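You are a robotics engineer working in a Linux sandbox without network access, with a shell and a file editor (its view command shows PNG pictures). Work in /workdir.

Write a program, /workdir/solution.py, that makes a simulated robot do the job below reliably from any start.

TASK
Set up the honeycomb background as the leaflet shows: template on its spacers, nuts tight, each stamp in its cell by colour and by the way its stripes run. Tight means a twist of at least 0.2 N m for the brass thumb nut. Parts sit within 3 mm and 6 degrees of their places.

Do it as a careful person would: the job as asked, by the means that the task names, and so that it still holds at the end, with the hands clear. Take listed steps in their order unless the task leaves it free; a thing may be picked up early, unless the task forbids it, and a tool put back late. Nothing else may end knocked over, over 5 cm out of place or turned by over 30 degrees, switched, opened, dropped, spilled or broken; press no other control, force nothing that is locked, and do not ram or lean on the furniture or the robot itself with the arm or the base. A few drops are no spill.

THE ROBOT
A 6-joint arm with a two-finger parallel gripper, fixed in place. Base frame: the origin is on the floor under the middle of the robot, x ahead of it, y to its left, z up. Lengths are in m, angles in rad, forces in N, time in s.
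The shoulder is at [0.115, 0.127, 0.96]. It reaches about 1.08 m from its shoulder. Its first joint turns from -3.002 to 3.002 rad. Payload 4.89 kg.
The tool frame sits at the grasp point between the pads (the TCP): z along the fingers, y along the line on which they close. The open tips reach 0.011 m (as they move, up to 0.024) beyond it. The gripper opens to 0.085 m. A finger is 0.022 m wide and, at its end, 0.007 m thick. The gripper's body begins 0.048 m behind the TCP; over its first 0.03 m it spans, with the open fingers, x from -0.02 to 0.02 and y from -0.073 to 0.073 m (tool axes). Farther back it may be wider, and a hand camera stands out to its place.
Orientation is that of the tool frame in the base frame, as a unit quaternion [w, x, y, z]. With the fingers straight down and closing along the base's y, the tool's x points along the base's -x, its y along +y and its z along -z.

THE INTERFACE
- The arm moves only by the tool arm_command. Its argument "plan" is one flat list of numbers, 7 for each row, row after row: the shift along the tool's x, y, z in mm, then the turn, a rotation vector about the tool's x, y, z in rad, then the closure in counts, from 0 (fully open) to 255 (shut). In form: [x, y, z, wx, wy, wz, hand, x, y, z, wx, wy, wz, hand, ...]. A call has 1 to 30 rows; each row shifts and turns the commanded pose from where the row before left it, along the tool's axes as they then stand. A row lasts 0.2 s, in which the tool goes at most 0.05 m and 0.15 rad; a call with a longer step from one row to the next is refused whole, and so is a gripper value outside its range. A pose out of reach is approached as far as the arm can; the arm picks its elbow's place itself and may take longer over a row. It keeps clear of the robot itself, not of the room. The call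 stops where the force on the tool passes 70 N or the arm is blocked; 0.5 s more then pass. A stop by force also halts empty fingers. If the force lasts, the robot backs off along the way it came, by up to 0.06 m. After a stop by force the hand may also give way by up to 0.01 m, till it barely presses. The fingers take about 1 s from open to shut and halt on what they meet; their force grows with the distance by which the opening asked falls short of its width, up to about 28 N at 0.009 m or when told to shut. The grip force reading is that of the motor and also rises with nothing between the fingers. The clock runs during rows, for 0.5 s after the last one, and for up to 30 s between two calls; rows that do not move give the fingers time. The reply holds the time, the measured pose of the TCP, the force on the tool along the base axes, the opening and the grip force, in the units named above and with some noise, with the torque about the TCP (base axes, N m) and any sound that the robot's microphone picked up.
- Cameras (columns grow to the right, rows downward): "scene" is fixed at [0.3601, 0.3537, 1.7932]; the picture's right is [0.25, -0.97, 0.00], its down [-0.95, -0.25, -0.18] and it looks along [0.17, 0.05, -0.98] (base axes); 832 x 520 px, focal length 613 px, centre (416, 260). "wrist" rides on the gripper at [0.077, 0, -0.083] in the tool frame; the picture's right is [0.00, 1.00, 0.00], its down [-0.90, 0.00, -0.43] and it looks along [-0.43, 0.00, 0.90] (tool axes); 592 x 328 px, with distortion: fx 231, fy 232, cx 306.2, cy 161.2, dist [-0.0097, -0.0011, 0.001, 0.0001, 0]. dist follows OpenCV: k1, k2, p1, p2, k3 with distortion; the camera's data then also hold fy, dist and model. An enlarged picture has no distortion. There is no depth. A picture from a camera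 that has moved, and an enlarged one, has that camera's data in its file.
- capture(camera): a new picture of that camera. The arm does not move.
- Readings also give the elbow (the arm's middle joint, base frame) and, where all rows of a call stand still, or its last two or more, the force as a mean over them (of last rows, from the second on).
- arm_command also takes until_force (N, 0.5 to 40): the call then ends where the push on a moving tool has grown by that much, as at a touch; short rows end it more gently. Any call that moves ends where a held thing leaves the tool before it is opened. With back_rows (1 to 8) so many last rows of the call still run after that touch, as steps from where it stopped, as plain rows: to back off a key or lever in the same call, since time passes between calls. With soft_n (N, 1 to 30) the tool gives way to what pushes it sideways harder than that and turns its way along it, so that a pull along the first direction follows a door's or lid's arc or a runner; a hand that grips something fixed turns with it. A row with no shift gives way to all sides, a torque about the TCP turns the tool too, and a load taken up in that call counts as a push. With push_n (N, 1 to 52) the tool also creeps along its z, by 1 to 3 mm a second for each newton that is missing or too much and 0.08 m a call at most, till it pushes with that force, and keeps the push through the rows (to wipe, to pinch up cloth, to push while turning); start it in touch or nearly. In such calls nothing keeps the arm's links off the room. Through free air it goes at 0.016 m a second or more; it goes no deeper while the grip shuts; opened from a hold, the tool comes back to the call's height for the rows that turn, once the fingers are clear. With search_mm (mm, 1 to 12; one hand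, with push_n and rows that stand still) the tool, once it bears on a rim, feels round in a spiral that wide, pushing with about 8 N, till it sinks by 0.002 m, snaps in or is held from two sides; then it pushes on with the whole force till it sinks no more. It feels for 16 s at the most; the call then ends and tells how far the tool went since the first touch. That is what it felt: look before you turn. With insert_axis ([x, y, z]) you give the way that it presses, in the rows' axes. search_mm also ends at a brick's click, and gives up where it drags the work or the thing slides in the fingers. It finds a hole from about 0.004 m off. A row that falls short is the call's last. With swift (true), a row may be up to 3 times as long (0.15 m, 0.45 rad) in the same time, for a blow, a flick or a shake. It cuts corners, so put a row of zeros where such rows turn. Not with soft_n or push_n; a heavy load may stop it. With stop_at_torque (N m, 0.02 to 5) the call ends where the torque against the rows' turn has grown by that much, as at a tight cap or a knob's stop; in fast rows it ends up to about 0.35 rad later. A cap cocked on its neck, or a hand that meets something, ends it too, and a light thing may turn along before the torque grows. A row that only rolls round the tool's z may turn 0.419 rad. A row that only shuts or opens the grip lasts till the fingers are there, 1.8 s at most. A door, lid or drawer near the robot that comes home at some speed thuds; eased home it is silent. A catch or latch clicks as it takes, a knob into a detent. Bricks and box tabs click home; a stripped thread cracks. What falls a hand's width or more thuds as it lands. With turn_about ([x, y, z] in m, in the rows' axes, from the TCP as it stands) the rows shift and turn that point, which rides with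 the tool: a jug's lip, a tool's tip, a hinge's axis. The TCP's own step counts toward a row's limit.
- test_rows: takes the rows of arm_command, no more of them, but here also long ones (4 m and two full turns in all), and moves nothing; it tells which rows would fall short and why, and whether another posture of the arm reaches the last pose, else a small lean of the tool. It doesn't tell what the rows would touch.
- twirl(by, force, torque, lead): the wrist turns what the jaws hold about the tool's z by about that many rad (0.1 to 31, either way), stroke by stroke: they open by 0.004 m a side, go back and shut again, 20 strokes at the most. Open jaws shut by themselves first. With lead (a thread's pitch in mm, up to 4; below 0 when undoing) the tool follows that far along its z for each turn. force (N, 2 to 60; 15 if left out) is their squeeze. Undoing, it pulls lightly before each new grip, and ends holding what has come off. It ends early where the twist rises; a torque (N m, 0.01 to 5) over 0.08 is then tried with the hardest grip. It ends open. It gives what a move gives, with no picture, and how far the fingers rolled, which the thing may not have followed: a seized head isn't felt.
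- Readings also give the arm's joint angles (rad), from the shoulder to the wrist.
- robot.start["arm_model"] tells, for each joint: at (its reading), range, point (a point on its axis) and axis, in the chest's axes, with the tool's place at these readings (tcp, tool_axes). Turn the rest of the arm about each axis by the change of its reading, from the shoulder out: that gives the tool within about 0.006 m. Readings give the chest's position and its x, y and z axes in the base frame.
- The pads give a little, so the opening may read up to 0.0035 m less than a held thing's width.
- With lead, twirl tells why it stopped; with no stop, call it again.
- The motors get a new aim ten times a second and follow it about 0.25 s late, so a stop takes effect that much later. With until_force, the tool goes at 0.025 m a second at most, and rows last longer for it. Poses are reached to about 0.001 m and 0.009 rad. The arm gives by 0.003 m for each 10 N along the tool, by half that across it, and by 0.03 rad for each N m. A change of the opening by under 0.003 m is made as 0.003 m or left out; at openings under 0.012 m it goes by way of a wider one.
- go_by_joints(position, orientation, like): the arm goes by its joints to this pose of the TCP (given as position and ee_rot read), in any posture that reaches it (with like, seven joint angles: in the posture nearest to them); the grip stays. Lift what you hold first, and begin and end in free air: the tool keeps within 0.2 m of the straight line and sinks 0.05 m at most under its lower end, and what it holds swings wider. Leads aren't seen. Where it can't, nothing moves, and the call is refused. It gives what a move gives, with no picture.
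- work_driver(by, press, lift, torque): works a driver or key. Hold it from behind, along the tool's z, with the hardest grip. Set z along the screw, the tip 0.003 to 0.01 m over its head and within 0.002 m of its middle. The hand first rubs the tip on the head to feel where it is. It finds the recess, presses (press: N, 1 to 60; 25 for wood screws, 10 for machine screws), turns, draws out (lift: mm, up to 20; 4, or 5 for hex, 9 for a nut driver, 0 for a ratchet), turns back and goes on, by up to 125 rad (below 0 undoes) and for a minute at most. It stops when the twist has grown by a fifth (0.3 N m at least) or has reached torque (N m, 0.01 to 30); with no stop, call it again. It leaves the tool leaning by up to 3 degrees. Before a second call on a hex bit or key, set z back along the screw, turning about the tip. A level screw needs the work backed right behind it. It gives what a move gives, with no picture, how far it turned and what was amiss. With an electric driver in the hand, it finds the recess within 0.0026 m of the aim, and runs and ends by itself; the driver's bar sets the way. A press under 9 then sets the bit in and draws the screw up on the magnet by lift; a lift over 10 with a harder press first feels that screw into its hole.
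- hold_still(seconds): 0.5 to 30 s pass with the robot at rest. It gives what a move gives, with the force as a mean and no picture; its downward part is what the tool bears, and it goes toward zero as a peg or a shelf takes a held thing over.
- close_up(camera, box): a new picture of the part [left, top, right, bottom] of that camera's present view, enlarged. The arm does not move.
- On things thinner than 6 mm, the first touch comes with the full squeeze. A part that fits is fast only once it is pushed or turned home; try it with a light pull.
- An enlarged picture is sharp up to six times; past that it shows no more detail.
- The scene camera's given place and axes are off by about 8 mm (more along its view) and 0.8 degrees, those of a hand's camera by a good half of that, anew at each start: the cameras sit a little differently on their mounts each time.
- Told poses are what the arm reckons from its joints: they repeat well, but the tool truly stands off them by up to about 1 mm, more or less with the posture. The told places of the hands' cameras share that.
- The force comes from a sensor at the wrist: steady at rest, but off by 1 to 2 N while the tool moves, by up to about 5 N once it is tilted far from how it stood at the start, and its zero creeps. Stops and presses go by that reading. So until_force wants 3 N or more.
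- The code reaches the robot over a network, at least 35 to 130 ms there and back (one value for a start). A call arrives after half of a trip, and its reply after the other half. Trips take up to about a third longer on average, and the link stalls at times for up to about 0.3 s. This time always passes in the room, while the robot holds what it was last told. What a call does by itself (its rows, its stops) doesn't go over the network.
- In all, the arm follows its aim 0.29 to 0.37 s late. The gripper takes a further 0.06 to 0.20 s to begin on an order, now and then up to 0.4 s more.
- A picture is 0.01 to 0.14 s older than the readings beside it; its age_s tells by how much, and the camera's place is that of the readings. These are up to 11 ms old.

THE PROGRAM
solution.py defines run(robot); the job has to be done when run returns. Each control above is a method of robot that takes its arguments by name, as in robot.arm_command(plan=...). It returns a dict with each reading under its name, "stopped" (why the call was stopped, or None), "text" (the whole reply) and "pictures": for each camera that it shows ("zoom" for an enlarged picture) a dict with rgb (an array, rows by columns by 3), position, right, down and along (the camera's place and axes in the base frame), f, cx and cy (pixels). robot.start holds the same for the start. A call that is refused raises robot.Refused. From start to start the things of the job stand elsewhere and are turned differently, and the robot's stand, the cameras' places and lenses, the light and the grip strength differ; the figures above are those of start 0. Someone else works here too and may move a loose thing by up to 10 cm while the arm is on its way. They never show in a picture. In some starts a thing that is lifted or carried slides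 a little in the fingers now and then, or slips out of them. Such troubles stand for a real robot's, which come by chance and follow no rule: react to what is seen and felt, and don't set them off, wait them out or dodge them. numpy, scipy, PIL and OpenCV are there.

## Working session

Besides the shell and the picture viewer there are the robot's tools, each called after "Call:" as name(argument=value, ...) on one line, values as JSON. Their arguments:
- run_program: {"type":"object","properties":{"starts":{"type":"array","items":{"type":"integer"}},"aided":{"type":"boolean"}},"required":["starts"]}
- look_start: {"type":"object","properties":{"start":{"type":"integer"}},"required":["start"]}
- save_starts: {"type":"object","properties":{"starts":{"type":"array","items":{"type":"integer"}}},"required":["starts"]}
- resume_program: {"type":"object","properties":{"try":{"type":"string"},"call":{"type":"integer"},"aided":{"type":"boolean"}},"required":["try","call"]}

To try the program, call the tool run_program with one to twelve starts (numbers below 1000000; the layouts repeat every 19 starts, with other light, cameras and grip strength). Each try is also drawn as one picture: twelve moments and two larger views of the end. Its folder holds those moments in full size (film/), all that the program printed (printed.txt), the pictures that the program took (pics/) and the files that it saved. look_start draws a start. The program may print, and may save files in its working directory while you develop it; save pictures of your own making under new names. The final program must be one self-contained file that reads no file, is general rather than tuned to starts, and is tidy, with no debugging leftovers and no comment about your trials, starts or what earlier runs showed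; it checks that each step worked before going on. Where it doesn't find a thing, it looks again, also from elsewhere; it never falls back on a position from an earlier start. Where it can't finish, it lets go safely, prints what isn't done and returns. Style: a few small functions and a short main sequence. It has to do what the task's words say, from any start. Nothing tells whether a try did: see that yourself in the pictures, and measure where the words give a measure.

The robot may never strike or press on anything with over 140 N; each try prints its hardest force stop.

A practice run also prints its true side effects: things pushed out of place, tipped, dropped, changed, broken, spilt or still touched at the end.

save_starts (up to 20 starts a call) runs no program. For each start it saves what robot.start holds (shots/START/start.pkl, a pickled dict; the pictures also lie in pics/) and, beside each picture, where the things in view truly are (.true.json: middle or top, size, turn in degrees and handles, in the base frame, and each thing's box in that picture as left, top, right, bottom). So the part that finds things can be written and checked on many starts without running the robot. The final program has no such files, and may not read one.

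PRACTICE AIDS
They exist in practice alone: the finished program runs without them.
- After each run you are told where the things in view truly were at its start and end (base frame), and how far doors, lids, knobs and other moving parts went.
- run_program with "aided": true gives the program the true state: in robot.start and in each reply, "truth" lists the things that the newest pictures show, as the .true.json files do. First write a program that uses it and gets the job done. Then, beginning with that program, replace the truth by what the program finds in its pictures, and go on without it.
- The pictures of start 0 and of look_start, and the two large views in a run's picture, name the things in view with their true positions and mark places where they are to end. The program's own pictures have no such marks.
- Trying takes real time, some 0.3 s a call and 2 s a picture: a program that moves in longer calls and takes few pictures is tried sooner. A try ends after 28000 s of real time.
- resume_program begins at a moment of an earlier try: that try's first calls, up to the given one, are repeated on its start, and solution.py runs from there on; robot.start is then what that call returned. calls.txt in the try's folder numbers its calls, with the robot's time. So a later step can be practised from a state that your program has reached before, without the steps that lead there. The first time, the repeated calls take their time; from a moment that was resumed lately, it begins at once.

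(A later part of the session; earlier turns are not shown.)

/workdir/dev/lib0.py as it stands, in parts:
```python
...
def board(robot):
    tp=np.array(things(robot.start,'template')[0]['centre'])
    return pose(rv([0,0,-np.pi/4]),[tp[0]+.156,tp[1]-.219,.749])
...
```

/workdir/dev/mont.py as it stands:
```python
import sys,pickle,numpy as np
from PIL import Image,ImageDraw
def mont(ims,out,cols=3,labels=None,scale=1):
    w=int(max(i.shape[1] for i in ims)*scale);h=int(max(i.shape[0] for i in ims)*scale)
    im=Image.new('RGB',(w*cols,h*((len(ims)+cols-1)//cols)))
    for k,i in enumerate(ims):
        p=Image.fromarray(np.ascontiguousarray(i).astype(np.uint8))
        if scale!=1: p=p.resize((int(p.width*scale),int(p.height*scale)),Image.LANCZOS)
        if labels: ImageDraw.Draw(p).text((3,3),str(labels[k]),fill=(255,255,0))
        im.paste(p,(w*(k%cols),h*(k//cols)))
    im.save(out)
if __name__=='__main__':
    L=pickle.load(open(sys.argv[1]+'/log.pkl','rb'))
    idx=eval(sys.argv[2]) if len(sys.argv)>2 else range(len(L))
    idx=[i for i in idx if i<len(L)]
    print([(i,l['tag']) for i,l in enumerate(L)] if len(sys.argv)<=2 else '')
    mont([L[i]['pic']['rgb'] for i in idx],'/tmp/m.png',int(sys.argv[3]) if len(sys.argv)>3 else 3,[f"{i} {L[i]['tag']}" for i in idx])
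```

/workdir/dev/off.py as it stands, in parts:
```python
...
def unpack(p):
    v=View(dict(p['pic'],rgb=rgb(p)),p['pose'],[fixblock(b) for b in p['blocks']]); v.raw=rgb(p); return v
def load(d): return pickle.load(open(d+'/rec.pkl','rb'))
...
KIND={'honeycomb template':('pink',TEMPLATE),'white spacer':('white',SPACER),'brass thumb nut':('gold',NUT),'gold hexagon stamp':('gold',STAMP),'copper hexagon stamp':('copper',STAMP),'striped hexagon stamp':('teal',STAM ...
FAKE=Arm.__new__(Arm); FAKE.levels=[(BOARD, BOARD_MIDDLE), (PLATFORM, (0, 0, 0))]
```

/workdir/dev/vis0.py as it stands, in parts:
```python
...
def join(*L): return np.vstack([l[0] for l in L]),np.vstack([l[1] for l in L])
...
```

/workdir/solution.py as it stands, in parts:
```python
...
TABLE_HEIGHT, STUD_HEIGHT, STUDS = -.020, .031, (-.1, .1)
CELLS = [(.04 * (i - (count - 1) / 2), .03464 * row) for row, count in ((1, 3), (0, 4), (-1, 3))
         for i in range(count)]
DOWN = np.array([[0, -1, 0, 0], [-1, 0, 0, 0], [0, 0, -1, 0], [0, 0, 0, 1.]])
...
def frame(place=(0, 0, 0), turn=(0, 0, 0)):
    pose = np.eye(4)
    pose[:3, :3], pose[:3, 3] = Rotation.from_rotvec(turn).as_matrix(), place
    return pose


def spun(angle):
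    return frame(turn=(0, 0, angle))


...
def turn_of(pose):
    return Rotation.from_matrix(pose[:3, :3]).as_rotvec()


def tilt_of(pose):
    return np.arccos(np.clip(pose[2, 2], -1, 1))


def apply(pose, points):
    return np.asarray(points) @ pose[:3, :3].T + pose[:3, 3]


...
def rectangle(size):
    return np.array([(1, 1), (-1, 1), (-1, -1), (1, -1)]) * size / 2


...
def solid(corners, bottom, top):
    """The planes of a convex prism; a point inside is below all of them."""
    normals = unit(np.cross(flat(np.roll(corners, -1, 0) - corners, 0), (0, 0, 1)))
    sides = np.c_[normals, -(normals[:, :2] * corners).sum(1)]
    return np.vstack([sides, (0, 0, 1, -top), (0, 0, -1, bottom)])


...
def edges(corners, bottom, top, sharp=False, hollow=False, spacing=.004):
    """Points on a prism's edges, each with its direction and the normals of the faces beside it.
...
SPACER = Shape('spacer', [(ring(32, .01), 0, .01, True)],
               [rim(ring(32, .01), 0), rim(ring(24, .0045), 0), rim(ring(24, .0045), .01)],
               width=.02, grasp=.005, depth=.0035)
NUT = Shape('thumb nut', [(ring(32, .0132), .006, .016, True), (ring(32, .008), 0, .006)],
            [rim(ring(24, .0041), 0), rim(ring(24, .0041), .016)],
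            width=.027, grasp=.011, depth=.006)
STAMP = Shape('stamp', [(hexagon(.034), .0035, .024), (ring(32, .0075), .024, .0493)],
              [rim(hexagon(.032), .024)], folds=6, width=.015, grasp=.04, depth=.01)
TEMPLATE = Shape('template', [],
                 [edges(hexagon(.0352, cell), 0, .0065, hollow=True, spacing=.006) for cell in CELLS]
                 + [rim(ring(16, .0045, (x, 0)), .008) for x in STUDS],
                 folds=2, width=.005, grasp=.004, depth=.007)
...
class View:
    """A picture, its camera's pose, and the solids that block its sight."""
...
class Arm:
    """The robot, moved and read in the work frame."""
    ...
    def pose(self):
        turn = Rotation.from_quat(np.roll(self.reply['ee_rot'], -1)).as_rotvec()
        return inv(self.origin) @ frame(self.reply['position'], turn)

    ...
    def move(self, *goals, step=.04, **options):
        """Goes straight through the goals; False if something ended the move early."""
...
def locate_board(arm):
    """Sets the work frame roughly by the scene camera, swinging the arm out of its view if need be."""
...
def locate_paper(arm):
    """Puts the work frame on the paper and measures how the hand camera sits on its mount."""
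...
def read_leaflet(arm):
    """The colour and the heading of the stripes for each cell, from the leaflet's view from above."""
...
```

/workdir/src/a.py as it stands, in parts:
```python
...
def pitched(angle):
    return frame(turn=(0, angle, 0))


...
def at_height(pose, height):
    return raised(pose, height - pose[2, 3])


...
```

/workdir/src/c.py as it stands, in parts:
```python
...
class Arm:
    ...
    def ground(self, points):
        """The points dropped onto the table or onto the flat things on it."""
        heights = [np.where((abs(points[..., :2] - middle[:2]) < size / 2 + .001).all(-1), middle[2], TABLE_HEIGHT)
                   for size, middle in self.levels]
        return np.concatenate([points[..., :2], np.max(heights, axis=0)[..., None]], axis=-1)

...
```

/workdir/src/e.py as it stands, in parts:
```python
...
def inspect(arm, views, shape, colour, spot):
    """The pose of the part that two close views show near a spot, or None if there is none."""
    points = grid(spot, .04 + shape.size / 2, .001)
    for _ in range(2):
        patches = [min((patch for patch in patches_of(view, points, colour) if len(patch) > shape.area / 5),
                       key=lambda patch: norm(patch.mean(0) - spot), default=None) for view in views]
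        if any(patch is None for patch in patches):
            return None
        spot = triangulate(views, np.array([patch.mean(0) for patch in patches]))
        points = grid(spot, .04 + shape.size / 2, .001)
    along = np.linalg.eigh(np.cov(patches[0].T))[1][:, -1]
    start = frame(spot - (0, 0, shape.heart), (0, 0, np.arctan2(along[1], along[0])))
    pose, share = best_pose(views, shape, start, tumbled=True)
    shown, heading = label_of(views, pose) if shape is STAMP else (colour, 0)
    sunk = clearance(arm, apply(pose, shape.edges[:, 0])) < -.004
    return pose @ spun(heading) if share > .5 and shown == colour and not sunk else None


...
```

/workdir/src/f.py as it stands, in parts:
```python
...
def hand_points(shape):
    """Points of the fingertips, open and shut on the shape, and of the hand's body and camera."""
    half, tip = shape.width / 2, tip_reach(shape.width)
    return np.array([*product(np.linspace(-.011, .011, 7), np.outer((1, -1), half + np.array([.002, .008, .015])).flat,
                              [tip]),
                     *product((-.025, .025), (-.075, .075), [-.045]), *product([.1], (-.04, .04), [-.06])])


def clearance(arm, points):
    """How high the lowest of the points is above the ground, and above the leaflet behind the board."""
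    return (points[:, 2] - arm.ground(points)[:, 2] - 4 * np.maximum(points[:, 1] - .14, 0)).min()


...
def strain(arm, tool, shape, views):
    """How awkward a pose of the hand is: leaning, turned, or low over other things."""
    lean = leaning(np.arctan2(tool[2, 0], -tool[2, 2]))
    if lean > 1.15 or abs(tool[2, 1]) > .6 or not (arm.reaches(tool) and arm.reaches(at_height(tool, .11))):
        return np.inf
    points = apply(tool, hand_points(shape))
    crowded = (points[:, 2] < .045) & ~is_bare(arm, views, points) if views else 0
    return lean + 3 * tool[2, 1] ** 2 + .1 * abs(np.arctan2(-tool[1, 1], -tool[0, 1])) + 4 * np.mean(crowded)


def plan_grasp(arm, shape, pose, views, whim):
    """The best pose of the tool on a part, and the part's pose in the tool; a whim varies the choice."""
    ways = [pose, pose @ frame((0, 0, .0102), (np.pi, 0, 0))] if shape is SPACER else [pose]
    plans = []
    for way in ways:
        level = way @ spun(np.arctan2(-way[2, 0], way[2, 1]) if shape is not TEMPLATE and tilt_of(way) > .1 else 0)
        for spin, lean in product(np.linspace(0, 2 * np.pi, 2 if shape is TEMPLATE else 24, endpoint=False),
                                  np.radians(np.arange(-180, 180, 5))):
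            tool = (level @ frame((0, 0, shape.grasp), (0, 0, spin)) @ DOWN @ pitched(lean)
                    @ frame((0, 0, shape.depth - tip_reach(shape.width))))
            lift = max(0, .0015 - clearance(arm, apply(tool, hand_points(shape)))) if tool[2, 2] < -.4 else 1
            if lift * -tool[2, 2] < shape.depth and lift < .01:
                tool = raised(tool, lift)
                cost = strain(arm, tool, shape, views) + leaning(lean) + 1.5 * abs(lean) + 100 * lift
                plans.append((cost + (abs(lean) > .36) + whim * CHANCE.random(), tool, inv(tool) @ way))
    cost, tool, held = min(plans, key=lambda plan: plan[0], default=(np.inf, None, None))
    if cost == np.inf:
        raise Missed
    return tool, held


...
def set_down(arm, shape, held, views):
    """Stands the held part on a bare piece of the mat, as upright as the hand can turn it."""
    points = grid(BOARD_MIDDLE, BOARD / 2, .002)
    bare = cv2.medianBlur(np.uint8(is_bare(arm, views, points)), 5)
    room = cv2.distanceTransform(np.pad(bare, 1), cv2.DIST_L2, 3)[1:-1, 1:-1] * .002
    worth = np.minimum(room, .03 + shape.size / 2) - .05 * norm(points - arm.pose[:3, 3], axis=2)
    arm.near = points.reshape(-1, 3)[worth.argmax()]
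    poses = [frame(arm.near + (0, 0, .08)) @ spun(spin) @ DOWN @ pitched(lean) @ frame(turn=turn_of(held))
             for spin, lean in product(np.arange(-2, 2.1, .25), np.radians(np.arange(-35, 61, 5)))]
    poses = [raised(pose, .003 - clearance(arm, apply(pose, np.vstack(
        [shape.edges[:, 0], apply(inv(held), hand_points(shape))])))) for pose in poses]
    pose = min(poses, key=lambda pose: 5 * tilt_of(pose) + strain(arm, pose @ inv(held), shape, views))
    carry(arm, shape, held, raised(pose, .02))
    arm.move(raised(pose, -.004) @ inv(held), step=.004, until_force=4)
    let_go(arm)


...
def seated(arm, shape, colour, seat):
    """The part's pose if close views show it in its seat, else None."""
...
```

```bash
cd /workdir; python - <<'E'
e=open('src/e.py').read()
e=e.replace("sunk = clearance(arm, apply(pose, shape.edges[:, 0])) < -.004","sunk = np.mean(clearances(arm, apply(pose, shape.edges[:, 0])) < -.003) > .15")
open('src/e.py','w').write(e)
f=open('src/f.py').read()
f=f.replace('''def clearance(arm, points):
    """How high the lowest of the points is above the ground, and above the leaflet behind the board."""
    return (points[:, 2] - arm.ground(points)[:, 2] - 4 * np.maximum(points[:, 1] - .14, 0)).min()
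''','''def clearances(arm, points):
    """How high the points are above the ground, and above the leaflet behind the board."""
    return points[:, 2] - arm.ground(points)[:, 2] - 4 * np.maximum(points[:, 1] - .14, 0)
''')
f=f.replace("clearance(arm, apply(tool, hand_points(shape))))","clearances(arm, apply(tool, hand_points(shape))).min())")
f=f.replace('''clearance(arm, apply(pose, np.vstack(
        [shape.edges[:, 0], apply(inv(held), hand_points(shape))]))))''','''clearances(arm, apply(pose, np.vstack(
        [shape.edges[:, 0], apply(inv(held), hand_points(shape))]))).min())''')
open('src/f.py','w').write(f)
E
cat > src/g.py <<'E'
# ---------------------------------------------------------------- the job

def set_up(arm, to_do):
    locate_board(arm)
    locate_paper(arm)
    labels = read_leaflet(arm)
    for x in STUDS:
        install(arm, SPACER, 'white', frame((x, 0, 0)))
    to_do.remove('spacers')
    template = install(arm, TEMPLATE, 'pink', frame((0, 0, .01)))
    arm.levels.append((np.array([.23, .13]), (0, 0, .018)))
    to_do.remove('template')
    for x in STUDS:
        install(arm, NUT, 'gold', frame((x, 0, .018)))
    to_do.remove('nuts')
    template = seated(arm, TEMPLATE, 'pink', frame((0, 0, .01)))
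    arm.blocks.append(solid(rectangle(np.array([.23, .13])), 0, .018))
    middle = frame(template[:3, 3] * (1, 1, 0), turn_of(template) * (0, 0, 1))
    for cell, (colour, heading) in zip(CELLS, labels):
        install(arm, STAMP, colour, middle @ frame((*cell, 0)) @ spun(heading))
    to_do.remove('stamps')


def run(robot):
    arm, to_do = Arm(robot), ['spacers', 'template', 'nuts', 'stamps']
    try:
        set_up(arm, to_do)
    except (Unfinished, robot.Refused) as reason:
        print(f'Not done: {", ".join(to_do)} ({reason}).')
    arm.move(at_height(arm.pose, .2))
E
cat > dev/shim.py <<'E'


# ---- dev shim
import pickle, time, traceback
np.set_printoptions(precision=1, suppress=True, linewidth=200)
REC = []
_f = None
ARM = [None]
def log(*a):
    global _f
    if _f is None: _f = open('log.txt', 'w')
    print(f"[{ARM[0].reply['clock']:6.1f}]" if ARM[0] else '', *a, file=_f, flush=True)
def six(T): return np.r_[T[:3, 3], turn_of(T)] * 1000
def things(r, name=''): return [t for t in r.get('truth', []) if name in t['name']]
_View_init = View.__init__
def _vi(self, picture, pose, blocks=()):
    _View_init(self, picture, pose, blocks); self.raw = picture
View.__init__ = _vi
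def pack(v): return dict(pic={k: x for k, x in v.raw.items() if k != 'rgb'}, png=cv2.imencode('.png', v.raw['rgb'])[1], pose=v.pose.copy(), blocks=v.blocks)
_ainit = Arm.__init__
def _ai(self, robot):
    ARM[0] = self; _ainit(self, robot)
Arm.__init__ = _ai
_send = Arm.send
def send(self, rows, **o):
    ok = _send(self, rows, **o); r = self.reply
    extra = [l for l in r['text'].split('\n') if not l.startswith(('clock','position','ee_rot','contact_f','wrist_t','grip_w','finger_f','joint','elbow','chest','truth','mean f'))]
    if not ok or o or extra: log('     send', len(rows), {k: v for k, v in o.items() if k != 'insert_axis'}, 'at', self.pose[:3, 3] * 1000, six(inv(DOWN) @ self.pose)[3:].round(), 'F', r['contact_force'], 'w', r['grip_width'], (r['stopped'] or '')[:70], [e[:150] for e in extra if not e.startswith('stopped')])
    return ok
Arm.send = send
_look = Arm.look
NL = [0]
def look(self, *a, **k):
    v = _look(self, *a, **k); v.n = NL[0]; NL[0] += 1
    REC.append(dict(tag='look', n=v.n, view=pack(v), who=traceback.extract_stack()[-2].name, clock=self.reply['clock'], tool=self.pose, opening=self.opening)); return v
Arm.look = look
def wrap(name, show, before=None):
    f = globals()[name]
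    def g(*a, **k):
        if before: log(name, '>', before(*a, **k))
        try: r = f(*a, **k)
        except Missed:
            log('  MISSED in', name, 'line', traceback.extract_tb(sys.exc_info()[2])[-1].lineno, 'w', ARM[0].opening); raise
        if show: log('  ' + name, show(r, *a, **k))
        return r
    globals()[name] = g
import sys
_fit = fit
def fit(views, shape, pose, *a):
    r = _fit(views, shape, pose, *a); who = sys._getframe(1).f_code.co_name
    if who != 'best_pose':
        log('   fit', who, [v.n for v in views], round(r[1], 2), 'off', six(inv(pose) @ r[0]), 'at', r[0][:3, 3] * 1000); REC.append(dict(tag='fit', who=who, ns=[v.n for v in views], shape=shape.name, start=pose, pose=r[0], share=r[1]))
    return r
def _bp(r, views, shape, start, tumbled):
    REC.append(dict(tag='fit', who='best', ns=[v.n for v in views], shape=shape.name, start=start, pose=r[0], share=r[1]))
    return f"{[v.n for v in views]} {r[1]:.2f} at {r[0][:3, 3] * 1000} tilt {np.degrees(tilt_of(r[0])):.1f}" + ('' if tumbled else f" off {six(inv(start) @ r[0])}")
wrap('best_pose', _bp)
wrap('calibrate', lambda r, v: f"{six(r[0])} {six(r[1])} {r[2]:.2f}")
wrap('read_leaflet', lambda r, a: [(c, round(np.degrees(h))) for c, h in r])
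wrap('survey', lambda r, arm, x, spin=0: (r.n, x, spin))
wrap('plan_grasp', lambda r, *a: f"tool {r[0][:3, 3] * 1000} {six(inv(DOWN) @ r[0])[3:].round()} held {r[1][:3, 3] * 1000} lean {np.degrees(tilt_of(DOWN @ r[1])):.0f}")
wrap('pick', lambda r, arm, shape, tool, held: f"w {arm.opening} err {six(inv(tool) @ arm.pose)}")
wrap('lower', lambda r, arm, shape, held, seat: f"{r} foot {(arm.pose @ held)[:3, 3] * 1000 - seat[:3, 3] * 1000}")
wrap('seated', lambda r, *a: r is not None)
for _n in ('carry', 'measure_grip', 'insert'): wrap(_n, None)
wrap('set_down', lambda r, arm, *a: f"near {arm.near * 1000}")
wrap('install', None, lambda arm, shape, colour, seat: f"===== {colour} {shape.name} {seat[:3, 3] * 1000}")
class Spy:
    def __init__(self, robot): self._r = robot
    def __getattr__(self, k): return getattr(self._r, k)
    def twirl(self, **k):
        r = self._r.twirl(**k); log('     twirl', k, r['stopped'], r['contact_force'], r['wrist_torque'], r['position'], r['grip_width'], [l[:200] for l in r['text'].split('\n') if 'roll' in l or 'sound' in l]); return r
_run = run
def run(robot):
    try: _run(Spy(robot))
    except Exception: log(traceback.format_exc()); raise
    finally:
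        a = ARM[0]; log('end')
        REC.append(dict(tag='state', origin=a.origin, camera_error=a.camera_error, mount=a.mount, things=things(robot.start)))
        pickle.dump(REC, open('rec.pkl', 'wb'))
E
cat > dev/nonuts.py <<'E'
_install = install
def install(arm, shape, colour, seat):
    if shape is NUT: return
    if shape is STAMP and len(arm.blocks) > 12: return
    return _install(arm, shape, colour, seat)
E
cat src/*.py dev/shim.py dev/nonuts.py > solution.py; python -c "
import ast;ast.parse(open('solution.py').read())"; python -m pyflakes solution.py 2>&1 | head
export OMP_NUM_THREADS=1; cat > dev/t_plan.py <<'E'
exec(open('/workdir/dev/off.py').read())
import time
runs=sorted(glob.glob('runs/014_*'))+['runs/013_start117']
for d in runs:
    R=load(d); tr=[r for r in R if r['tag']=='truth'][0]; FAKE.origin=tr['origin']
    for r in R:
        if r['tag']!='part': continue
        t=r['thing']
        if t['tilt']<5 and 'nut' not in t['name'] and norm(np.array(t['centre'][:2])-(.06,0))<.9 and not ('templ' in t['name'] and d[-1]=='4'): continue
        c,S=KIND[t['name']]; V=[unpack(p) for p in r['views']]; T=inspect(FAKE,V,S,c,r['q'])
        if T is None: print('none',t['name']); continue
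        t0=time.time()
        try: G,H=plan_grasp(FAKE,S,T,V,0)
        except Missed: print(d[-3:],t['name'],'MISSED',T[:3,3]*1000); continue
        print(d[-3:],t['name'][:6],f"{t['tilt']:3.0f}",(T[:3,3]*1000).round(),'tool',np.degrees(turn_of(inv(DOWN)@G)).round(),'lean',round(np.degrees(tilt_of(DOWN@H))),'held',H[:3,3]*1000,f"{strain(FAKE,G,S,V)-strain(FAKE,G,S,[]):.2f} {time.time()-t0:.1f}s")
E
python dev/t_plan.py
```

```text
python3.13: No module named pyflakes
114 honeyc   0 [-265.   -0.   -2.] tool [ 0. -0.  0.] lean 0 held [ 0.    0.   20.93] 0.33 0.0s
114 brass    0 [-203. -100.  -11.] tool [-0. -0. -6.] lean 0 held [ 0.   -0.   28.44] 0.00 0.3s
114 brass   90 [ -76. -218.   -7.] tool [  2. -24.   9.] lean 65 held [-9.97  0.   22.09] 0.25 0.1s
118 brass   47 [-190. -213.  -14.] tool [ -0. -26.  -1.] lean 20 held [-3.76  0.   27.77] 0.50 0.1s
118 brass    0 [-103. -157.  -11.] tool [-0. -1.  4.] lean 0 held [ 0.    0.   28.44] 0.00 0.3s
124 white   90 [-296. -219.  -10.] tool [  7.  59. -11.] lean 30 held [-0.17  0.   26.25] 0.08 0.1s
124 honeyc   0 [-265.    0.   -3.] tool [ 0. -5.  0.] lean 5 held [ 0.35 -0.   20.92] 0.25 0.0s
124 brass   14 [-196. -218.  -18.] tool [ -0. -13.  -0.] lean 0 held [ 0.21  0.   29.34] 0.00 0.3s
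124 brass    0 [ -93. -210.  -10.] tool [-0.  1. 14.] lean 0 held [ 0.    0.   28.44] 0.00 0.3s
124 copper  22 [ 219. -218.  -14.] tool [ -0. -17.  -2.] lean 5 held [-3.49  0.   53.81] 0.17 0.3s
125 brass   12 [-175. -221.  -18.] tool [  2. -12. -11.] lean 0 held [ 0.2   0.05 29.42] 0.08 0.2s
125 brass    0 [ -94. -225.  -20.] tool [ 0.  0. -0.] lean 0 held [-0.   -0.   28.44] 0.00 0.1s
125 gold h  19 [404. -69. -15.] tool [-18.   4.   4.] lean 0 held [ 0.    0.   53.96] 0.25 0.2s
126 honeyc   0 [-265.   -1.   -2.] tool [-0. -5. -0.] lean 5 held [ 0.35  0.   20.92] 0.67 0.0s
126 brass    0 [-185. -162.  -11.] tool [ 0. -0. -7.] lean 0 held [ 0.    0.   28.44] 0.00 0.2s
126 brass   53 [ -61. -211.  -13.] tool [ -0. -33.  -0.] lean 20 held [-3.76  0.   27.77] 0.83 0.1s
126 copper  20 [ 191. -218.  -14.] tool [ -0. -10.  -1.] lean 10 held [-6.95  0.   53.36] 0.08 0.2s
126 stripe   0 [336.  49. -10.] tool [  0. -20.   1.] lean 20 held [13.68  0.   51.55] 1.92 0.1s
127 white   90 [-336. -217.  -10.] tool [ -0. -36.  -1.] lean 55 held [-3.45 -0.   24.08] 0.33 0.2s
127 brass    0 [-222. -146.  -11.] tool [-0.  0. -4.] lean 0 held [-0.   -0.   28.44] 0.00 0.2s
127 brass   90 [-170. -218.   -7.] tool [ -1. -34.  -4.] lean 55 held [-9.01  0.   23.75] 0.33 0.1s
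127 stripe   0 [340.  60. -11.] tool [ -1.  -5. -30.] lean 5 held [ 3.49  0.   53.81] 1.33 0.2s
131 white   31 [-286. -217.  -14.] tool [  0. -17.   1.] lean 15 held [-1.13  0.   25.71] 0.25 0.2s
131 brass   48 [-223. -213.  -13.] tool [ -0. -27.  -0.] lean 20 held [-3.76 -0.   27.77] 0.50 0.1s
131 brass    0 [ -95. -209.  -10.] tool [-0.  0. 38.] lean 0 held [-0.   -0.   28.44] 0.00 0.3s
131 gold h  22 [398. -76. -14.] tool [-21.   5.  31.] lean 0 held [-0.   -0.   53.96] 0.58 0.2s
117 white   90 [-330. -220.  -10.] tool [ -2. -31.  -7.] lean 60 held [-4.12 -0.   23.18] 0.42 0.2s
117 honeyc   0 [-265.   -1.   -2.] tool [ 0. -6. -0.] lean 5 held [ 0.35  0.   20.92] 0.67 0.0s
117 brass   90 [-205. -217.   -7.] tool [ -2. -34.  -6.] lean 55 held [-9.01 -0.   23.75] 0.33 0.1s
117 brass    0 [ -77. -161.  -10.] tool [ 0. -0. -1.] lean 0 held [ 0.    0.   28.44] 0.00 0.2s
```

```bash
cd /workdir; python - <<'E'
f=open('src/f.py').read()
f=f.replace("(points[:, 2] < .045) & ~is_bare","(clearances(arm, points) < .025) & ~is_bare")
f=f.replace('''    plans = []
    for way in ways:
        level = way @ spun(np.arctan2(-way[2, 0], way[2, 1]) if shape is not TEMPLATE and tilt_of(way) > .1 else 0)
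        for spin, lean in product(np.linspace(0, 2 * np.pi, 2 if shape is TEMPLATE else 24, endpoint=False),
                                  np.radians(np.arange(-180, 180, 5))):
            tool = (level @ frame((0, 0, shape.grasp), (0, 0, spin)) @ DOWN @ pitched(lean)
''','''    plans, level = [], np.arctan2(-pose[2, 0], pose[2, 1])
    angles = product(level + np.radians(np.arange(0, 360, 15)), np.radians(np.arange(-180, 180, 5)))
    for way, (spin, lean) in product(ways, [(0, 0), (np.pi, 0)] if shape is TEMPLATE else angles):
            tool = (way @ frame((0, 0, shape.grasp), (0, 0, spin)) @ DOWN @ pitched(lean)
''')
f=f.replace("ways = [pose, pose @ frame((0, 0, .0102), (np.pi, 0, 0))] if shape is SPACER else [pose]","ways = [pose, pose @ frame((0, 0, .0102), (np.pi, 0, 0))] if shape is SPACER else [pose]")
i=f.index("            tool = (way @"); j=f.index("    cost, tool, held = min(")
f=f[:i]+''.join(l[4:] for l in f[i:j].splitlines(True))+f[j:]
# level the closing line for each way
f=f.replace('''    plans, level = [], np.arctan2(-pose[2, 0], pose[2, 1])
    angles = product(level + np.radians(np.arange(0, 360, 15)), np.radians(np.arange(-180, 180, 5)))
    for way, (spin, lean) in product(ways, [(0, 0), (np.pi, 0)] if shape is TEMPLATE else angles):
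        tool = (way @ frame((0, 0, shape.grasp), (0, 0, spin)) @ DOWN @ pitched(lean)
''','''    plans, angles = [], np.radians([*product(range(0, 360, 15), range(-180, 180, 5))])
    for way, (spin, lean) in product(ways, [(0, 0), (np.pi, 0)] if shape is TEMPLATE else angles):
        level = 0 if shape is TEMPLATE else np.arctan2(-way[2, 0], way[2, 1])
        tool = (way @ frame((0, 0, shape.grasp), (0, 0, level + spin)) @ DOWN @ pitched(lean)
''')
open('src/f.py','w').write(f)
E
sed -n 35,58p src/f.py; OMP_NUM_THREADS=1 python dev/t_plan.py | grep -v "  0 \[" ; cat src/*.py dev/shim.py dev/nonuts.py > solution.py
```

```text
    return lean + 3 * tool[2, 1] ** 2 + .1 * abs(np.arctan2(-tool[1, 1], -tool[0, 1])) + 4 * np.mean(crowded)


def plan_grasp(arm, shape, pose, views, whim):
    """The best pose of the tool on a part, and the part's pose in the tool; a whim varies the choice."""
    ways = [pose, pose @ frame((0, 0, .0102), (np.pi, 0, 0))] if shape is SPACER else [pose]
    plans, angles = [], np.radians([*product(range(0, 360, 15), range(-180, 180, 5))])
    for way, (spin, lean) in product(ways, [(0, 0), (np.pi, 0)] if shape is TEMPLATE else angles):
        level = 0 if shape is TEMPLATE else np.arctan2(-way[2, 0], way[2, 1])
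        tool = (way @ frame((0, 0, shape.grasp), (0, 0, level + spin)) @ DOWN @ pitched(lean)
                @ frame((0, 0, shape.depth - tip_reach(shape.width))))
        lift = max(0, .0015 - clearances(arm, apply(tool, hand_points(shape))).min()) if tool[2, 2] < -.4 else 1
        if lift * -tool[2, 2] < shape.depth and lift < .01:
            tool = raised(tool, lift)
            cost = strain(arm, tool, shape, views) + leaning(lean) + 1.5 * abs(lean) + 100 * lift
            plans.append((cost + (abs(lean) > .36) + whim * CHANCE.random(), tool, inv(tool) @ way))
    cost, tool, held = min(plans, key=lambda plan: plan[0], default=(np.inf, None, None))
    if cost == np.inf:
        raise Missed
    return tool, held


def holds(arm, shape):
    return arm.closure == 255 and abs(arm.opening - shape.width) < .003
114 brass   90 [ -76. -218.   -7.] tool [  2. -24.   9.] lean 65 held [-9.97 -0.   22.09] 0.00 0.1s
118 brass   47 [-190. -213.  -14.] tool [ -0. -26.  -1.] lean 20 held [-3.76  0.   27.77] 0.25 0.1s
124 white   90 [-296. -219.  -10.] tool [  7.  59. -11.] lean 30 held [-0.17  0.   26.25] 0.08 0.2s
124 brass   14 [-196. -218.  -18.] tool [ -0. -13.  -0.] lean 0 held [ 0.21 -0.   29.34] 0.00 0.3s
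124 copper  22 [ 220. -218.  -14.] tool [ -0. -17.  -2.] lean 5 held [-3.49  0.   53.81] 0.00 0.3s
125 brass   12 [-175. -221.  -18.] tool [  2. -12. -11.] lean 0 held [ 0.2   0.05 29.42] 0.08 0.3s
125 gold h  19 [404. -69. -15.] tool [-14.  13.  64.] lean 0 held [ 0.   -0.   53.96] 0.00 0.3s
126 honeycomb template MISSED [-264.98   -0.58   -2.04]
126 brass   53 [ -61. -211.  -13.] tool [ -0. -33.  -0.] lean 20 held [-3.76  0.   27.77] 0.67 0.1s
126 copper  20 [ 191. -218.  -14.] tool [ -0. -20.  -1.] lean 0 held [ 0.    0.   53.96] 0.00 0.3s
127 white   90 [-336. -217.  -10.] tool [ -0. -31.  -1.] lean 60 held [-4.09  0.   23.22] 0.17 0.2s
127 brass   90 [-170. -218.   -7.] tool [ -1. -29.  -4.] lean 60 held [-9.53  0.   22.94] 0.00 0.1s
131 white   31 [-286. -217.  -14.] tool [  0. -22.   1.] lean 10 held [-0.87  0.   25.25] 0.08 0.2s
131 brass   48 [-223. -213.  -13.] tool [ -0. -27.  -0.] lean 20 held [-3.76 -0.   27.77] 0.17 0.1s
131 gold h  22 [398. -76. -14.] tool [-18.  14.  75.] lean 0 held [-0.    0.   53.96] 0.00 0.3s
117 white   90 [-330. -220.  -10.] tool [ -2. -31.  -7.] lean 60 held [-4.12  0.   23.18] 0.08 0.2s
117 honeycomb template MISSED [-265.04   -0.58   -2.  ]
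117 brass   90 [-205. -217.   -7.] tool [ -2. -29.  -6.] lean 60 held [-9.53 -0.   22.94] 0.00 0.1s
```

Call:
run_program(starts=[2], aided=true)

```text
start 2: the program ran to its end; ended at 409 s after 265 calls; force stops 0; side effects: none; picture: runs/015_start2/film.png
truly, at the start (base frame, m): honeycomb template middle [0.346, 0.651, 0.761], turned -45.0 degrees; white spacer middle [0.177, 0.566, 0.754], turned -175.0 degrees; white spacer middle [0.232, 0.525, 0.754], turned 138.0 degrees; gold hexagon stamp middle [0.661, 0.322, 0.774], turned -40.0 degrees; copper hexagon stamp middle [0.711, 0.371, 0.774], turned -54.0 degrees; striped hexagon stamp middle [0.633, 0.202, 0.774], turned 78.0 degrees; copper hexagon stamp middle [0.714, 0.269, 0.774], turned -33.0 degrees; gold hexagon stamp middle [0.764, 0.318, 0.774], turned -49.0 degrees; gold hexagon stamp middle [0.735, 0.115, 0.774], turned 88.0 degrees; copper hexagon stamp middle [0.749, 0.213, 0.774], turned 6.0 degrees; striped hexagon stamp middle [0.817, 0.265, 0.774], turned -45.0 degrees; copper hexagon stamp middle [0.532, 0.239, 0.774], turned 3.0 degrees; gold hexagon stamp middle [0.612, 0.272, 0.774], turned -49.0 degrees; brass thumb nut middle [0.281, 0.452, 0.757], turned 104.0 degrees; brass thumb nut middle [0.35, 0.431, 0.757], turned 132.0 degrees
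truly, at the end (base frame, m): honeycomb template middle [0.534, 0.463, 0.774], turned -45.0 degrees; gold hexagon stamp middle [0.53, 0.516, 0.785], turned -44.0 degrees; copper hexagon stamp middle [0.559, 0.487, 0.785], turned -45.0 degrees; gold hexagon stamp middle [0.764, 0.318, 0.774], turned -49.0 degrees; gold hexagon stamp middle [0.735, 0.115, 0.774], turned 88.0 degrees; copper hexagon stamp middle [0.491, 0.505, 0.785], turned 16.0 degrees; striped hexagon stamp middle [0.587, 0.459, 0.785], turned 15.0 degrees; copper hexagon stamp middle [0.532, 0.239, 0.774], turned 3.0 degrees; gold hexagon stamp middle [0.612, 0.272, 0.774], turned -49.0 degrees; brass thumb nut middle [0.281, 0.452, 0.757], turned 104.0 degrees; brass thumb nut middle [0.35, 0.431, 0.757], turned 132.0 degrees; stamp platform middle [0.534, 0.463, 0.77], turned -45.0 degrees; green project board middle [0.502, 0.431, 0.748], turned -45.0 degrees; honeycomb leaflet middle [0.718, 0.659, 0.873], turned -51.0 degrees
```

```bash
cd /workdir; cut -c1-260 runs/015_start2/log.txt
```

```text
[  22.0]   calibrate [  0.8   0.7   5.3 -12.3   2.4   6.6] [-3.   8.8 -3.7  0.   0.  -5.8] 0.98
[  24.1]   read_leaflet [('gold', 60), ('copper', 60), ('teal', 60), ('copper', 0), ('gold', -60), ('gold', -60), ('copper', -60), ('teal', 0), ('copper', -60), ('gold', -60)]
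[  24.1] install > ===== white spacer [-100.    0.    0.]
[  27.4]   survey (12, 0, 0)
[  32.1]   best_pose [13, 14] 0.69 at [-77.4  80.6   8.1] tilt 115.8
[  32.1]   plan_grasp tool [-77.4  84.2  27.7] [ -0. 423.   1.] held [ 1.8  0.  27.2] lean 40
[  36.0]    fit pick [15] 0.79 off [-50.6  13.   21.6 118.2 330.5   4.6] at [-72.   68.3  59.8]
[  36.0]   MISSED in pick line 674 w 0.0851
[  41.2]   survey (16, -0.14, 0)
[  45.1]   best_pose [17, 18] 0.48 at [-122.5  -42.    -6.9] tilt 112.2
[  60.0]   best_pose [19, 20] 0.97 at [-257.3 -169.8  -11.1] tilt 0.4
[  60.0]   plan_grasp tool [-257.4 -170.    14.4] [  1.  -7. 264.] held [ 0.   0.  25.5] lean 0
[  63.6]    fit pick [21] 0.96 off [ 0.1 -0.2  0.1 -2.2  2.  10. ] at [-257.5 -169.7  -11. ]
[  68.3]      send 11 {'until_force': 6} at [-257.4 -170.1   14.9] [  3.  -7. 263.] F [0.6, -0.8, 0.5] w 0.0367  []
[  69.6]   pick w 0.0184 err [ 0.1  0.  -0.6  2.1 -0.5 -1.7]
[  74.2]   best_pose [22] 0.82 at [-99.9  -0.5  41.3] tilt 0.5 off [  -0.5   -0.1   -0.8   -1.5   -2.  -141.5]
[  75.8]      send 3 {'until_force': 6} at [-99.8  -0.9  62.4] [  4.   2. -91.] F [-0.2, 0.1, 0.7] w 0.0184  []
[  78.9]      send 11 {'until_force': 5} at [-99.8  -0.5  26.3] [  4.   2. -91.] F [0.8, -0.2, 0.4] w 0.0184  []
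[  78.9]   lower True foot [0.4 0.  0.1]
[  85.9]    fit seated [23, 24] 0.76 off [ 0.3 -0.3 -0.3 14.2 -0.8 -9.6] at [-99.7  -0.3  -0.3]
[  85.9]   seated True
[  85.9] install > ===== white spacer [100.   0.   0.]
[  89.6]   survey (25, -0.14, 0)
[  95.1]   best_pose [26, 27] 0.72 at [-26.6  67.9  -0.3] tilt 72.7
[  99.7]   survey (28, 0, 0)
[ 105.0]   best_pose [29, 30] 0.71 at [-82.1  81.5   6.9] tilt 115.1
[ 105.0]   plan_grasp tool [-82.1  82.   26.4] [ -0. 259.   0.] held [ 3.3  0.  25.5] lean 50
[ 110.1]    fit pick [31] 0.79 off [  35.3  -37.    11.  -150.8 -116.9    2.2] at [-76.7  60.6  53.3]
[ 110.1]   MISSED in pick line 674 w 0.0848
[ 115.5]   survey (32, -0.14, 0)
[ 119.4]   best_pose [33, 34] 0.79 at [-95.3 -89.3  12.8] tilt 71.1
[ 119.4]   plan_grasp tool [-95.3 -67.7  25.7] [ -0. 979.   0.] held [ 1.3  0.  25.2] lean 15
[ 124.0]    fit pick [35] 0.22 off [  -0.8   13.5  -15.7 -147.6 -110.3   36.6] at [ -91.8 -100.    -4.6]
[ 124.0]   MISSED in pick line 674 w 0.0848
[ 129.5]   survey (36, -0.14, 0)
[ 133.4]   best_pose [37, 38] 0.83 at [-88.4 -86.2   4.1] tilt 71.3
[ 133.4]   plan_grasp tool [-88.4 -63.7  22.6] [   1. 1069.   -1.] held [-5.4  0.  28.7] lean 10
[ 139.2]    fit pick [39] 0.32 off [-15.9   3.7  17.   87.2 233.9  17.4] at [-88.6 -75.4  25. ]
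[ 139.2]   MISSED in pick line 674 w 0.0848
[ 140.7]      send 5 {} at [-88.1  -4.2  55.2] [  -1. 1065.    2.] F [1.0, 0.3, -2.9] w 0.0848  ['out of reach, approached as far as the arm can: row 4 (row 4: joint 3 at its end (1 is at the shoulder); short by 0.007 m and 0.0 rad)']
[ 142.7]      send 11 {} at [-88.   -6.8  91.9] [   3. 1059.    4.] F [0.3, 0.7, -2.7] w 0.0848  ['out of reach, approached as far as the arm can: row 2 (row 2: joint 3 at its end (1 is at the shoulder); short by 0.019 m and 0.0 rad)']
[ 142.7]   survey (40, -0.14, 0)
[ 149.2]   best_pose [41, 42] 0.67 at [ -58.  -256.2  -41.4] tilt 106.2
[ 157.3]   best_pose [43, 44] 0.97 at [-325.4 -178.8  -11.3] tilt 0.4
[ 157.3]   plan_grasp tool [-325.3 -178.9   14.5] [ -2.  -6. 495.] held [ 0.  -0.  25.8] lean 0
[ 161.3]    fit pick [45] 0.97 off [ -0.   -0.1   0.1   6.5   0.6 -43.7] at [-325.4 -178.7  -11.2]
[ 165.8]      send 10 {'until_force': 6} at [-324.9 -179.5   15.4] [ -3. -10. 495.] F [0.4, 0.0, 0.1] w 0.036  []
[ 167.3]   pick w 0.0196 err [ 0.3 -0.7 -1.1 -1.6 -3.3  0.7]
[ 173.1]   best_pose [46] 0.83 at [100.6   0.   41.2] tilt 0.4 off [ -0.2   0.3  -1.5   1.2  -3.8 -56.3]
[ 174.5]      send 2 {'until_force': 6} at [98.9 -0.7 64.2] [  2.  -6. -16.] F [-0.3, -0.3, 0.1] w 0.0196  []
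[ 177.4]      send 11 {'until_force': 5} at [100.5  -0.4  26.9] [ -8.  -1. -17.] F [0.0, -0.2, 0.3] w 0.0196  []
[ 177.4]   lower True foot [ 0.3 -0.  -0.4]
[ 184.5]    fit seated [47, 48] 0.78 off [  0.3  -0.2  -0.4  18.5   2.6 -35.5] at [100.3  -0.2  -0.4]
[ 184.5]   seated True
[ 184.5] install > ===== pink template [ 0.  0. 10.]
[ 188.8]   survey (49, -0.14, 0)
[ 194.2]   best_pose [50, 51] 0.85 at [-265.1   -0.    -2.4] tilt 0.2
[ 194.2]   plan_grasp tool [-265.1   -0.1   18.6] [-0. -3.  0.] held [-0.  -0.  20.9] lean 0
[ 198.3]    fit pick [52] 0.86 off [ 0.2  0.1 -0.3  0.3  0.6 -0.4] at [-265.2   -0.1   -2.6]
[ 202.8]      send 10 {'until_force': 6} at [-265.3   -0.5   19.5] [-2. -5.  1.] F [0.0, 0.1, 0.2] w 0.0212  []
[ 204.3]   pick w 0.0065 err [ 0.4  0.3 -1.  -1.   0.5  0.7]
[ 209.1]   best_pose [53] 0.80 at [ 0.4  0.4 42.9] tilt 0.3 off [-0.3  0.8 -1.  -3.9  0.6  2.9]
[ 210.9]      send 3 {'until_force': 6} at [-0.4  0.4 59. ] [-1.  8.  1.] F [0.5, 0.2, -0.6] w 0.0065  []
[ 213.1]      send 8 {'until_force': 5} at [-0.3  0.8 36.1] [ 9. -1. -2.] F [-0.4, 0.2, 0.6] w 0.0059 stopped in row 8: the force on the tool changed by as much as was aske []
[ 214.3]      send 3 {'until_force': 7} at [-0.3  0.6 35.8] [ 7. -1. -2.] F [0.3, -0.3, 0.0] w 0.0059 stopped in row 3: the force on the tool changed by as much as was aske []
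[ 215.4]      send 2 {'until_force': 7} at [-0.2  0.9 33.2] [ 2. -4.  1.] F [0.0, -0.5, 2.8] w 0.0059  []
[ 215.4]   lower True foot [0.2 0.2 1.3]
[ 222.2]    fit seated [54, 55] 0.82 off [ 0.6 -0.1  0.4  0.4  1.   0.1] at [ 0.6 -0.1 10.4]
[ 222.2]   seated True
[ 226.3]    fit seated [56, 57] 0.8 off [0.6 0.  0.2 1.2 0.7 0.5] at [ 0.6  0.  10.2]
[ 226.3]   seated True
[ 226.3] install > ===== gold stamp [-39.5  34.6   0. ]
[ 231.0]   survey (58, -0.28, 0)
[ 233.7]   survey (59, -0.14, 0)
[ 237.0]   survey (60, -0.4, 0)
[ 240.9]   survey (61, 0, 0)
[ 245.2]   best_pose [62, 63] 0.77 at [190.  -10.2 -10.6] tilt 0.4
[ 245.2]   plan_grasp tool [190.  -10.5  43.4] [ -0.  -7. -11.] held [-0.  0. 54.] lean 0
[ 248.4]    fit pick [64] 0.88 off [-0.1  0.1 -0.6  3.  -2.6 -4.6] at [190.1 -10.1 -11.2]
[ 253.1]      send 11 {'until_force': 6} at [189.8  -9.8  43.4] [ -6.  -7. -14.] F [-0.1, -0.1, 0.1] w 0.0311  []
[ 254.6]   pick w 0.0148 err [-0.7  0.2 -0.1 -5.8  0.1 -3.9]
[ 259.0]   best_pose [65] 0.94 at [-39.6  34.1  28.2] tilt 0.5 off [  0.1   0.7  -1.    7.7  -2.4 -13.3]
[ 260.4]      send 2 {'until_force': 6} at [-38.9  34.6  78.7] [-4. -6. 65.] F [0.1, 0.2, 0.4] w 0.0148  []
[ 262.5]      send 7 {'until_force': 5} at [-39.4  35.   54.8] [-4. -6. 65.] F [0.4, -0.9, 0.2] w 0.0148  []
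[ 262.5]   lower True foot [ 0.5  0.3 -0.1]
[ 269.2]    fit seated [66, 67] 0.67 off [ 0.2  0.4  0.3 12.9 -9.   8.6] at [-39.7  35.    0.3]
[ 269.2]   seated True
[ 269.2] install > ===== copper stamp [ 0.5 34.7  0. ]
[ 273.0]   survey (68, 0.14, 0)
[ 277.2]   best_pose [69, 70] 0.80 at [190.   60.1 -11. ] tilt 0.4
[ 277.2]   plan_grasp tool [190.2  59.8  43. ] [-4. -7. 89.] held [ 0.  0. 54.] lean 0
[ 280.6]    fit pick [71] 0.9 off [ 0.3  0.1 -0.4  4.6  0.4 -3.2] at [189.9  59.9 -11.3]
[ 285.1]      send 10 {'until_force': 6} at [190.5  60.1  43.4] [ 2.  1. 91.] F [0.0, -0.4, 0.3] w 0.0311  []
[ 286.6]   pick w 0.0148 err [-0.5 -0.3 -0.5  5.7  7.4  1.3]
[ 290.8]   best_pose [72] 0.91 at [ 0.4 34.5 28.6] tilt 0.5 off [ 0.4  0.  -0.7 -5.9  1.6 -2.3]
[ 292.3]      send 2 {'until_force': 6} at [ 0.3 34.7 79.1] [ -2.   4. -65.] F [0.1, -0.8, 0.1] w 0.0148  []
[ 294.6]      send 8 {'until_force': 5} at [ 0.8 35.3 54.5] [  6.   7. -74.] F [-0.6, -1.0, 0.4] w 0.0148  []
[ 294.6]   lower True foot [ 0.5 -0.  -0.1]
[ 301.6]    fit seated [73, 74] 0.71 off [ 0.4 -0.3  0.1  9.  -4.1  6.9] at [ 1.  34.9  0.1]
[ 301.6]   seated True
[ 301.6] install > ===== teal stamp [40.5 34.7  0. ]
[ 305.4]   survey (75, 0.14, 0)
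[ 309.9]   best_pose [76, 77] 0.48 at [ 12.1 -97.2  53.7] tilt 163.3
[ 325.5]   survey (78, 0.28, 0)
[ 330.2]   best_pose [79, 80] 0.54 at [ 32.6 -48.6   4.1] tilt 112.6
[ 347.2]   best_pose [81, 82] 0.86 at [340.2  60.  -11.7] tilt 0.1
[ 347.2]   plan_grasp tool [340.2  59.9  42.3] [-0. -2. -2.] held [-0.  0. 54.] lean 0
[ 350.7]    fit pick [83] 0.95 off [ 0.1  0.1  0.5  0.7  0.5 -3. ] at [340.2  60.  -11.2]
[ 355.4]      send 11 {'until_force': 6} at [340.5  60.2  42. ] [ 3.  3. -2.] F [0.3, -0.4, -0.1] w 0.0308  []
[ 356.9]   pick w 0.0148 err [-0.2 -0.3  0.3  2.9  5.6 -1.8]
[ 361.7]   best_pose [84] 0.94 at [39.1 34.  31.8] tilt 1.2 off [  0.7  -0.1   1.   -5.1 -12.6  -4.2]
[ 363.5]      send 3 {'until_force': 6} at [41.  35.1 76.7] [   14.    -1. -1055.] F [0.2, -0.9, -0.8] w 0.0148  []
[ 365.6]      send 7 {'until_force': 5} at [40.5 34.6 53.1] [   19.    -3. -1048.] F [0.9, -0.7, 0.2] w 0.0148  []
[ 365.6]   lower True foot [ 0.3 -0.   0.2]
[ 373.4]    fit seated [85, 86] 0.79 off [ 0.1  0.5 -0.   5.9 -4.5  5. ] at [40.2 35.  -0. ]
[ 373.4]   seated True
[ 373.4] install > ===== copper stamp [-59.4  -0.    0. ]
[ 378.1]   survey (87, 0.4, 0)
[ 382.1]   best_pose [88, 89] 0.77 at [329.2 -25.1 -10.7] tilt 0.3
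[ 382.1]   plan_grasp tool [329.3 -25.3  43.3] [ -2.  -5. 120.] held [-0.  0. 54.] lean 0
[ 385.8]    fit pick [90] 0.91 off [ 0.   0.1 -0.5  0.2 -2.6 -4.8] at [329.2 -25.  -11.2]
[ 390.5]      send 11 {'until_force': 6} at [330.5 -25.3  43.4] [ -2.  -5. 118.] F [0.0, -0.4, 0.1] w 0.0308  []
[ 391.8]   pick w 0.0148 err [-0.1 -1.3 -0.1  0.2 -0.5 -0.1]
[ 397.4]   best_pose [91] 0.91 at [-59.5   0.   30.5] tilt 0.6 off [-0.  -0.2  0.1  1.9 10.2 -6.2]
[ 399.1]      send 3 {'until_force': 6} at [-59.3   0.4  77.7] [  8.   1. -39.] F [0.5, -0.9, -0.3] w 0.0148  []
[ 401.2]      send 7 {'until_force': 5} at [-61.2  -0.4  53.9] [  8.   1. -37.] F [0.3, -0.1, 0.7] w 0.0148  []
[ 401.2]   lower True foot [-1.3 -0.6  0.1]
[ 407.6]    fit seated [92, 93] 0.74 off [-1.1 -0.6  0.1  3.3  5.9 14.1] at [-60.6  -0.6   0.1]
[ 407.6]   seated True
[ 409.0] end
```

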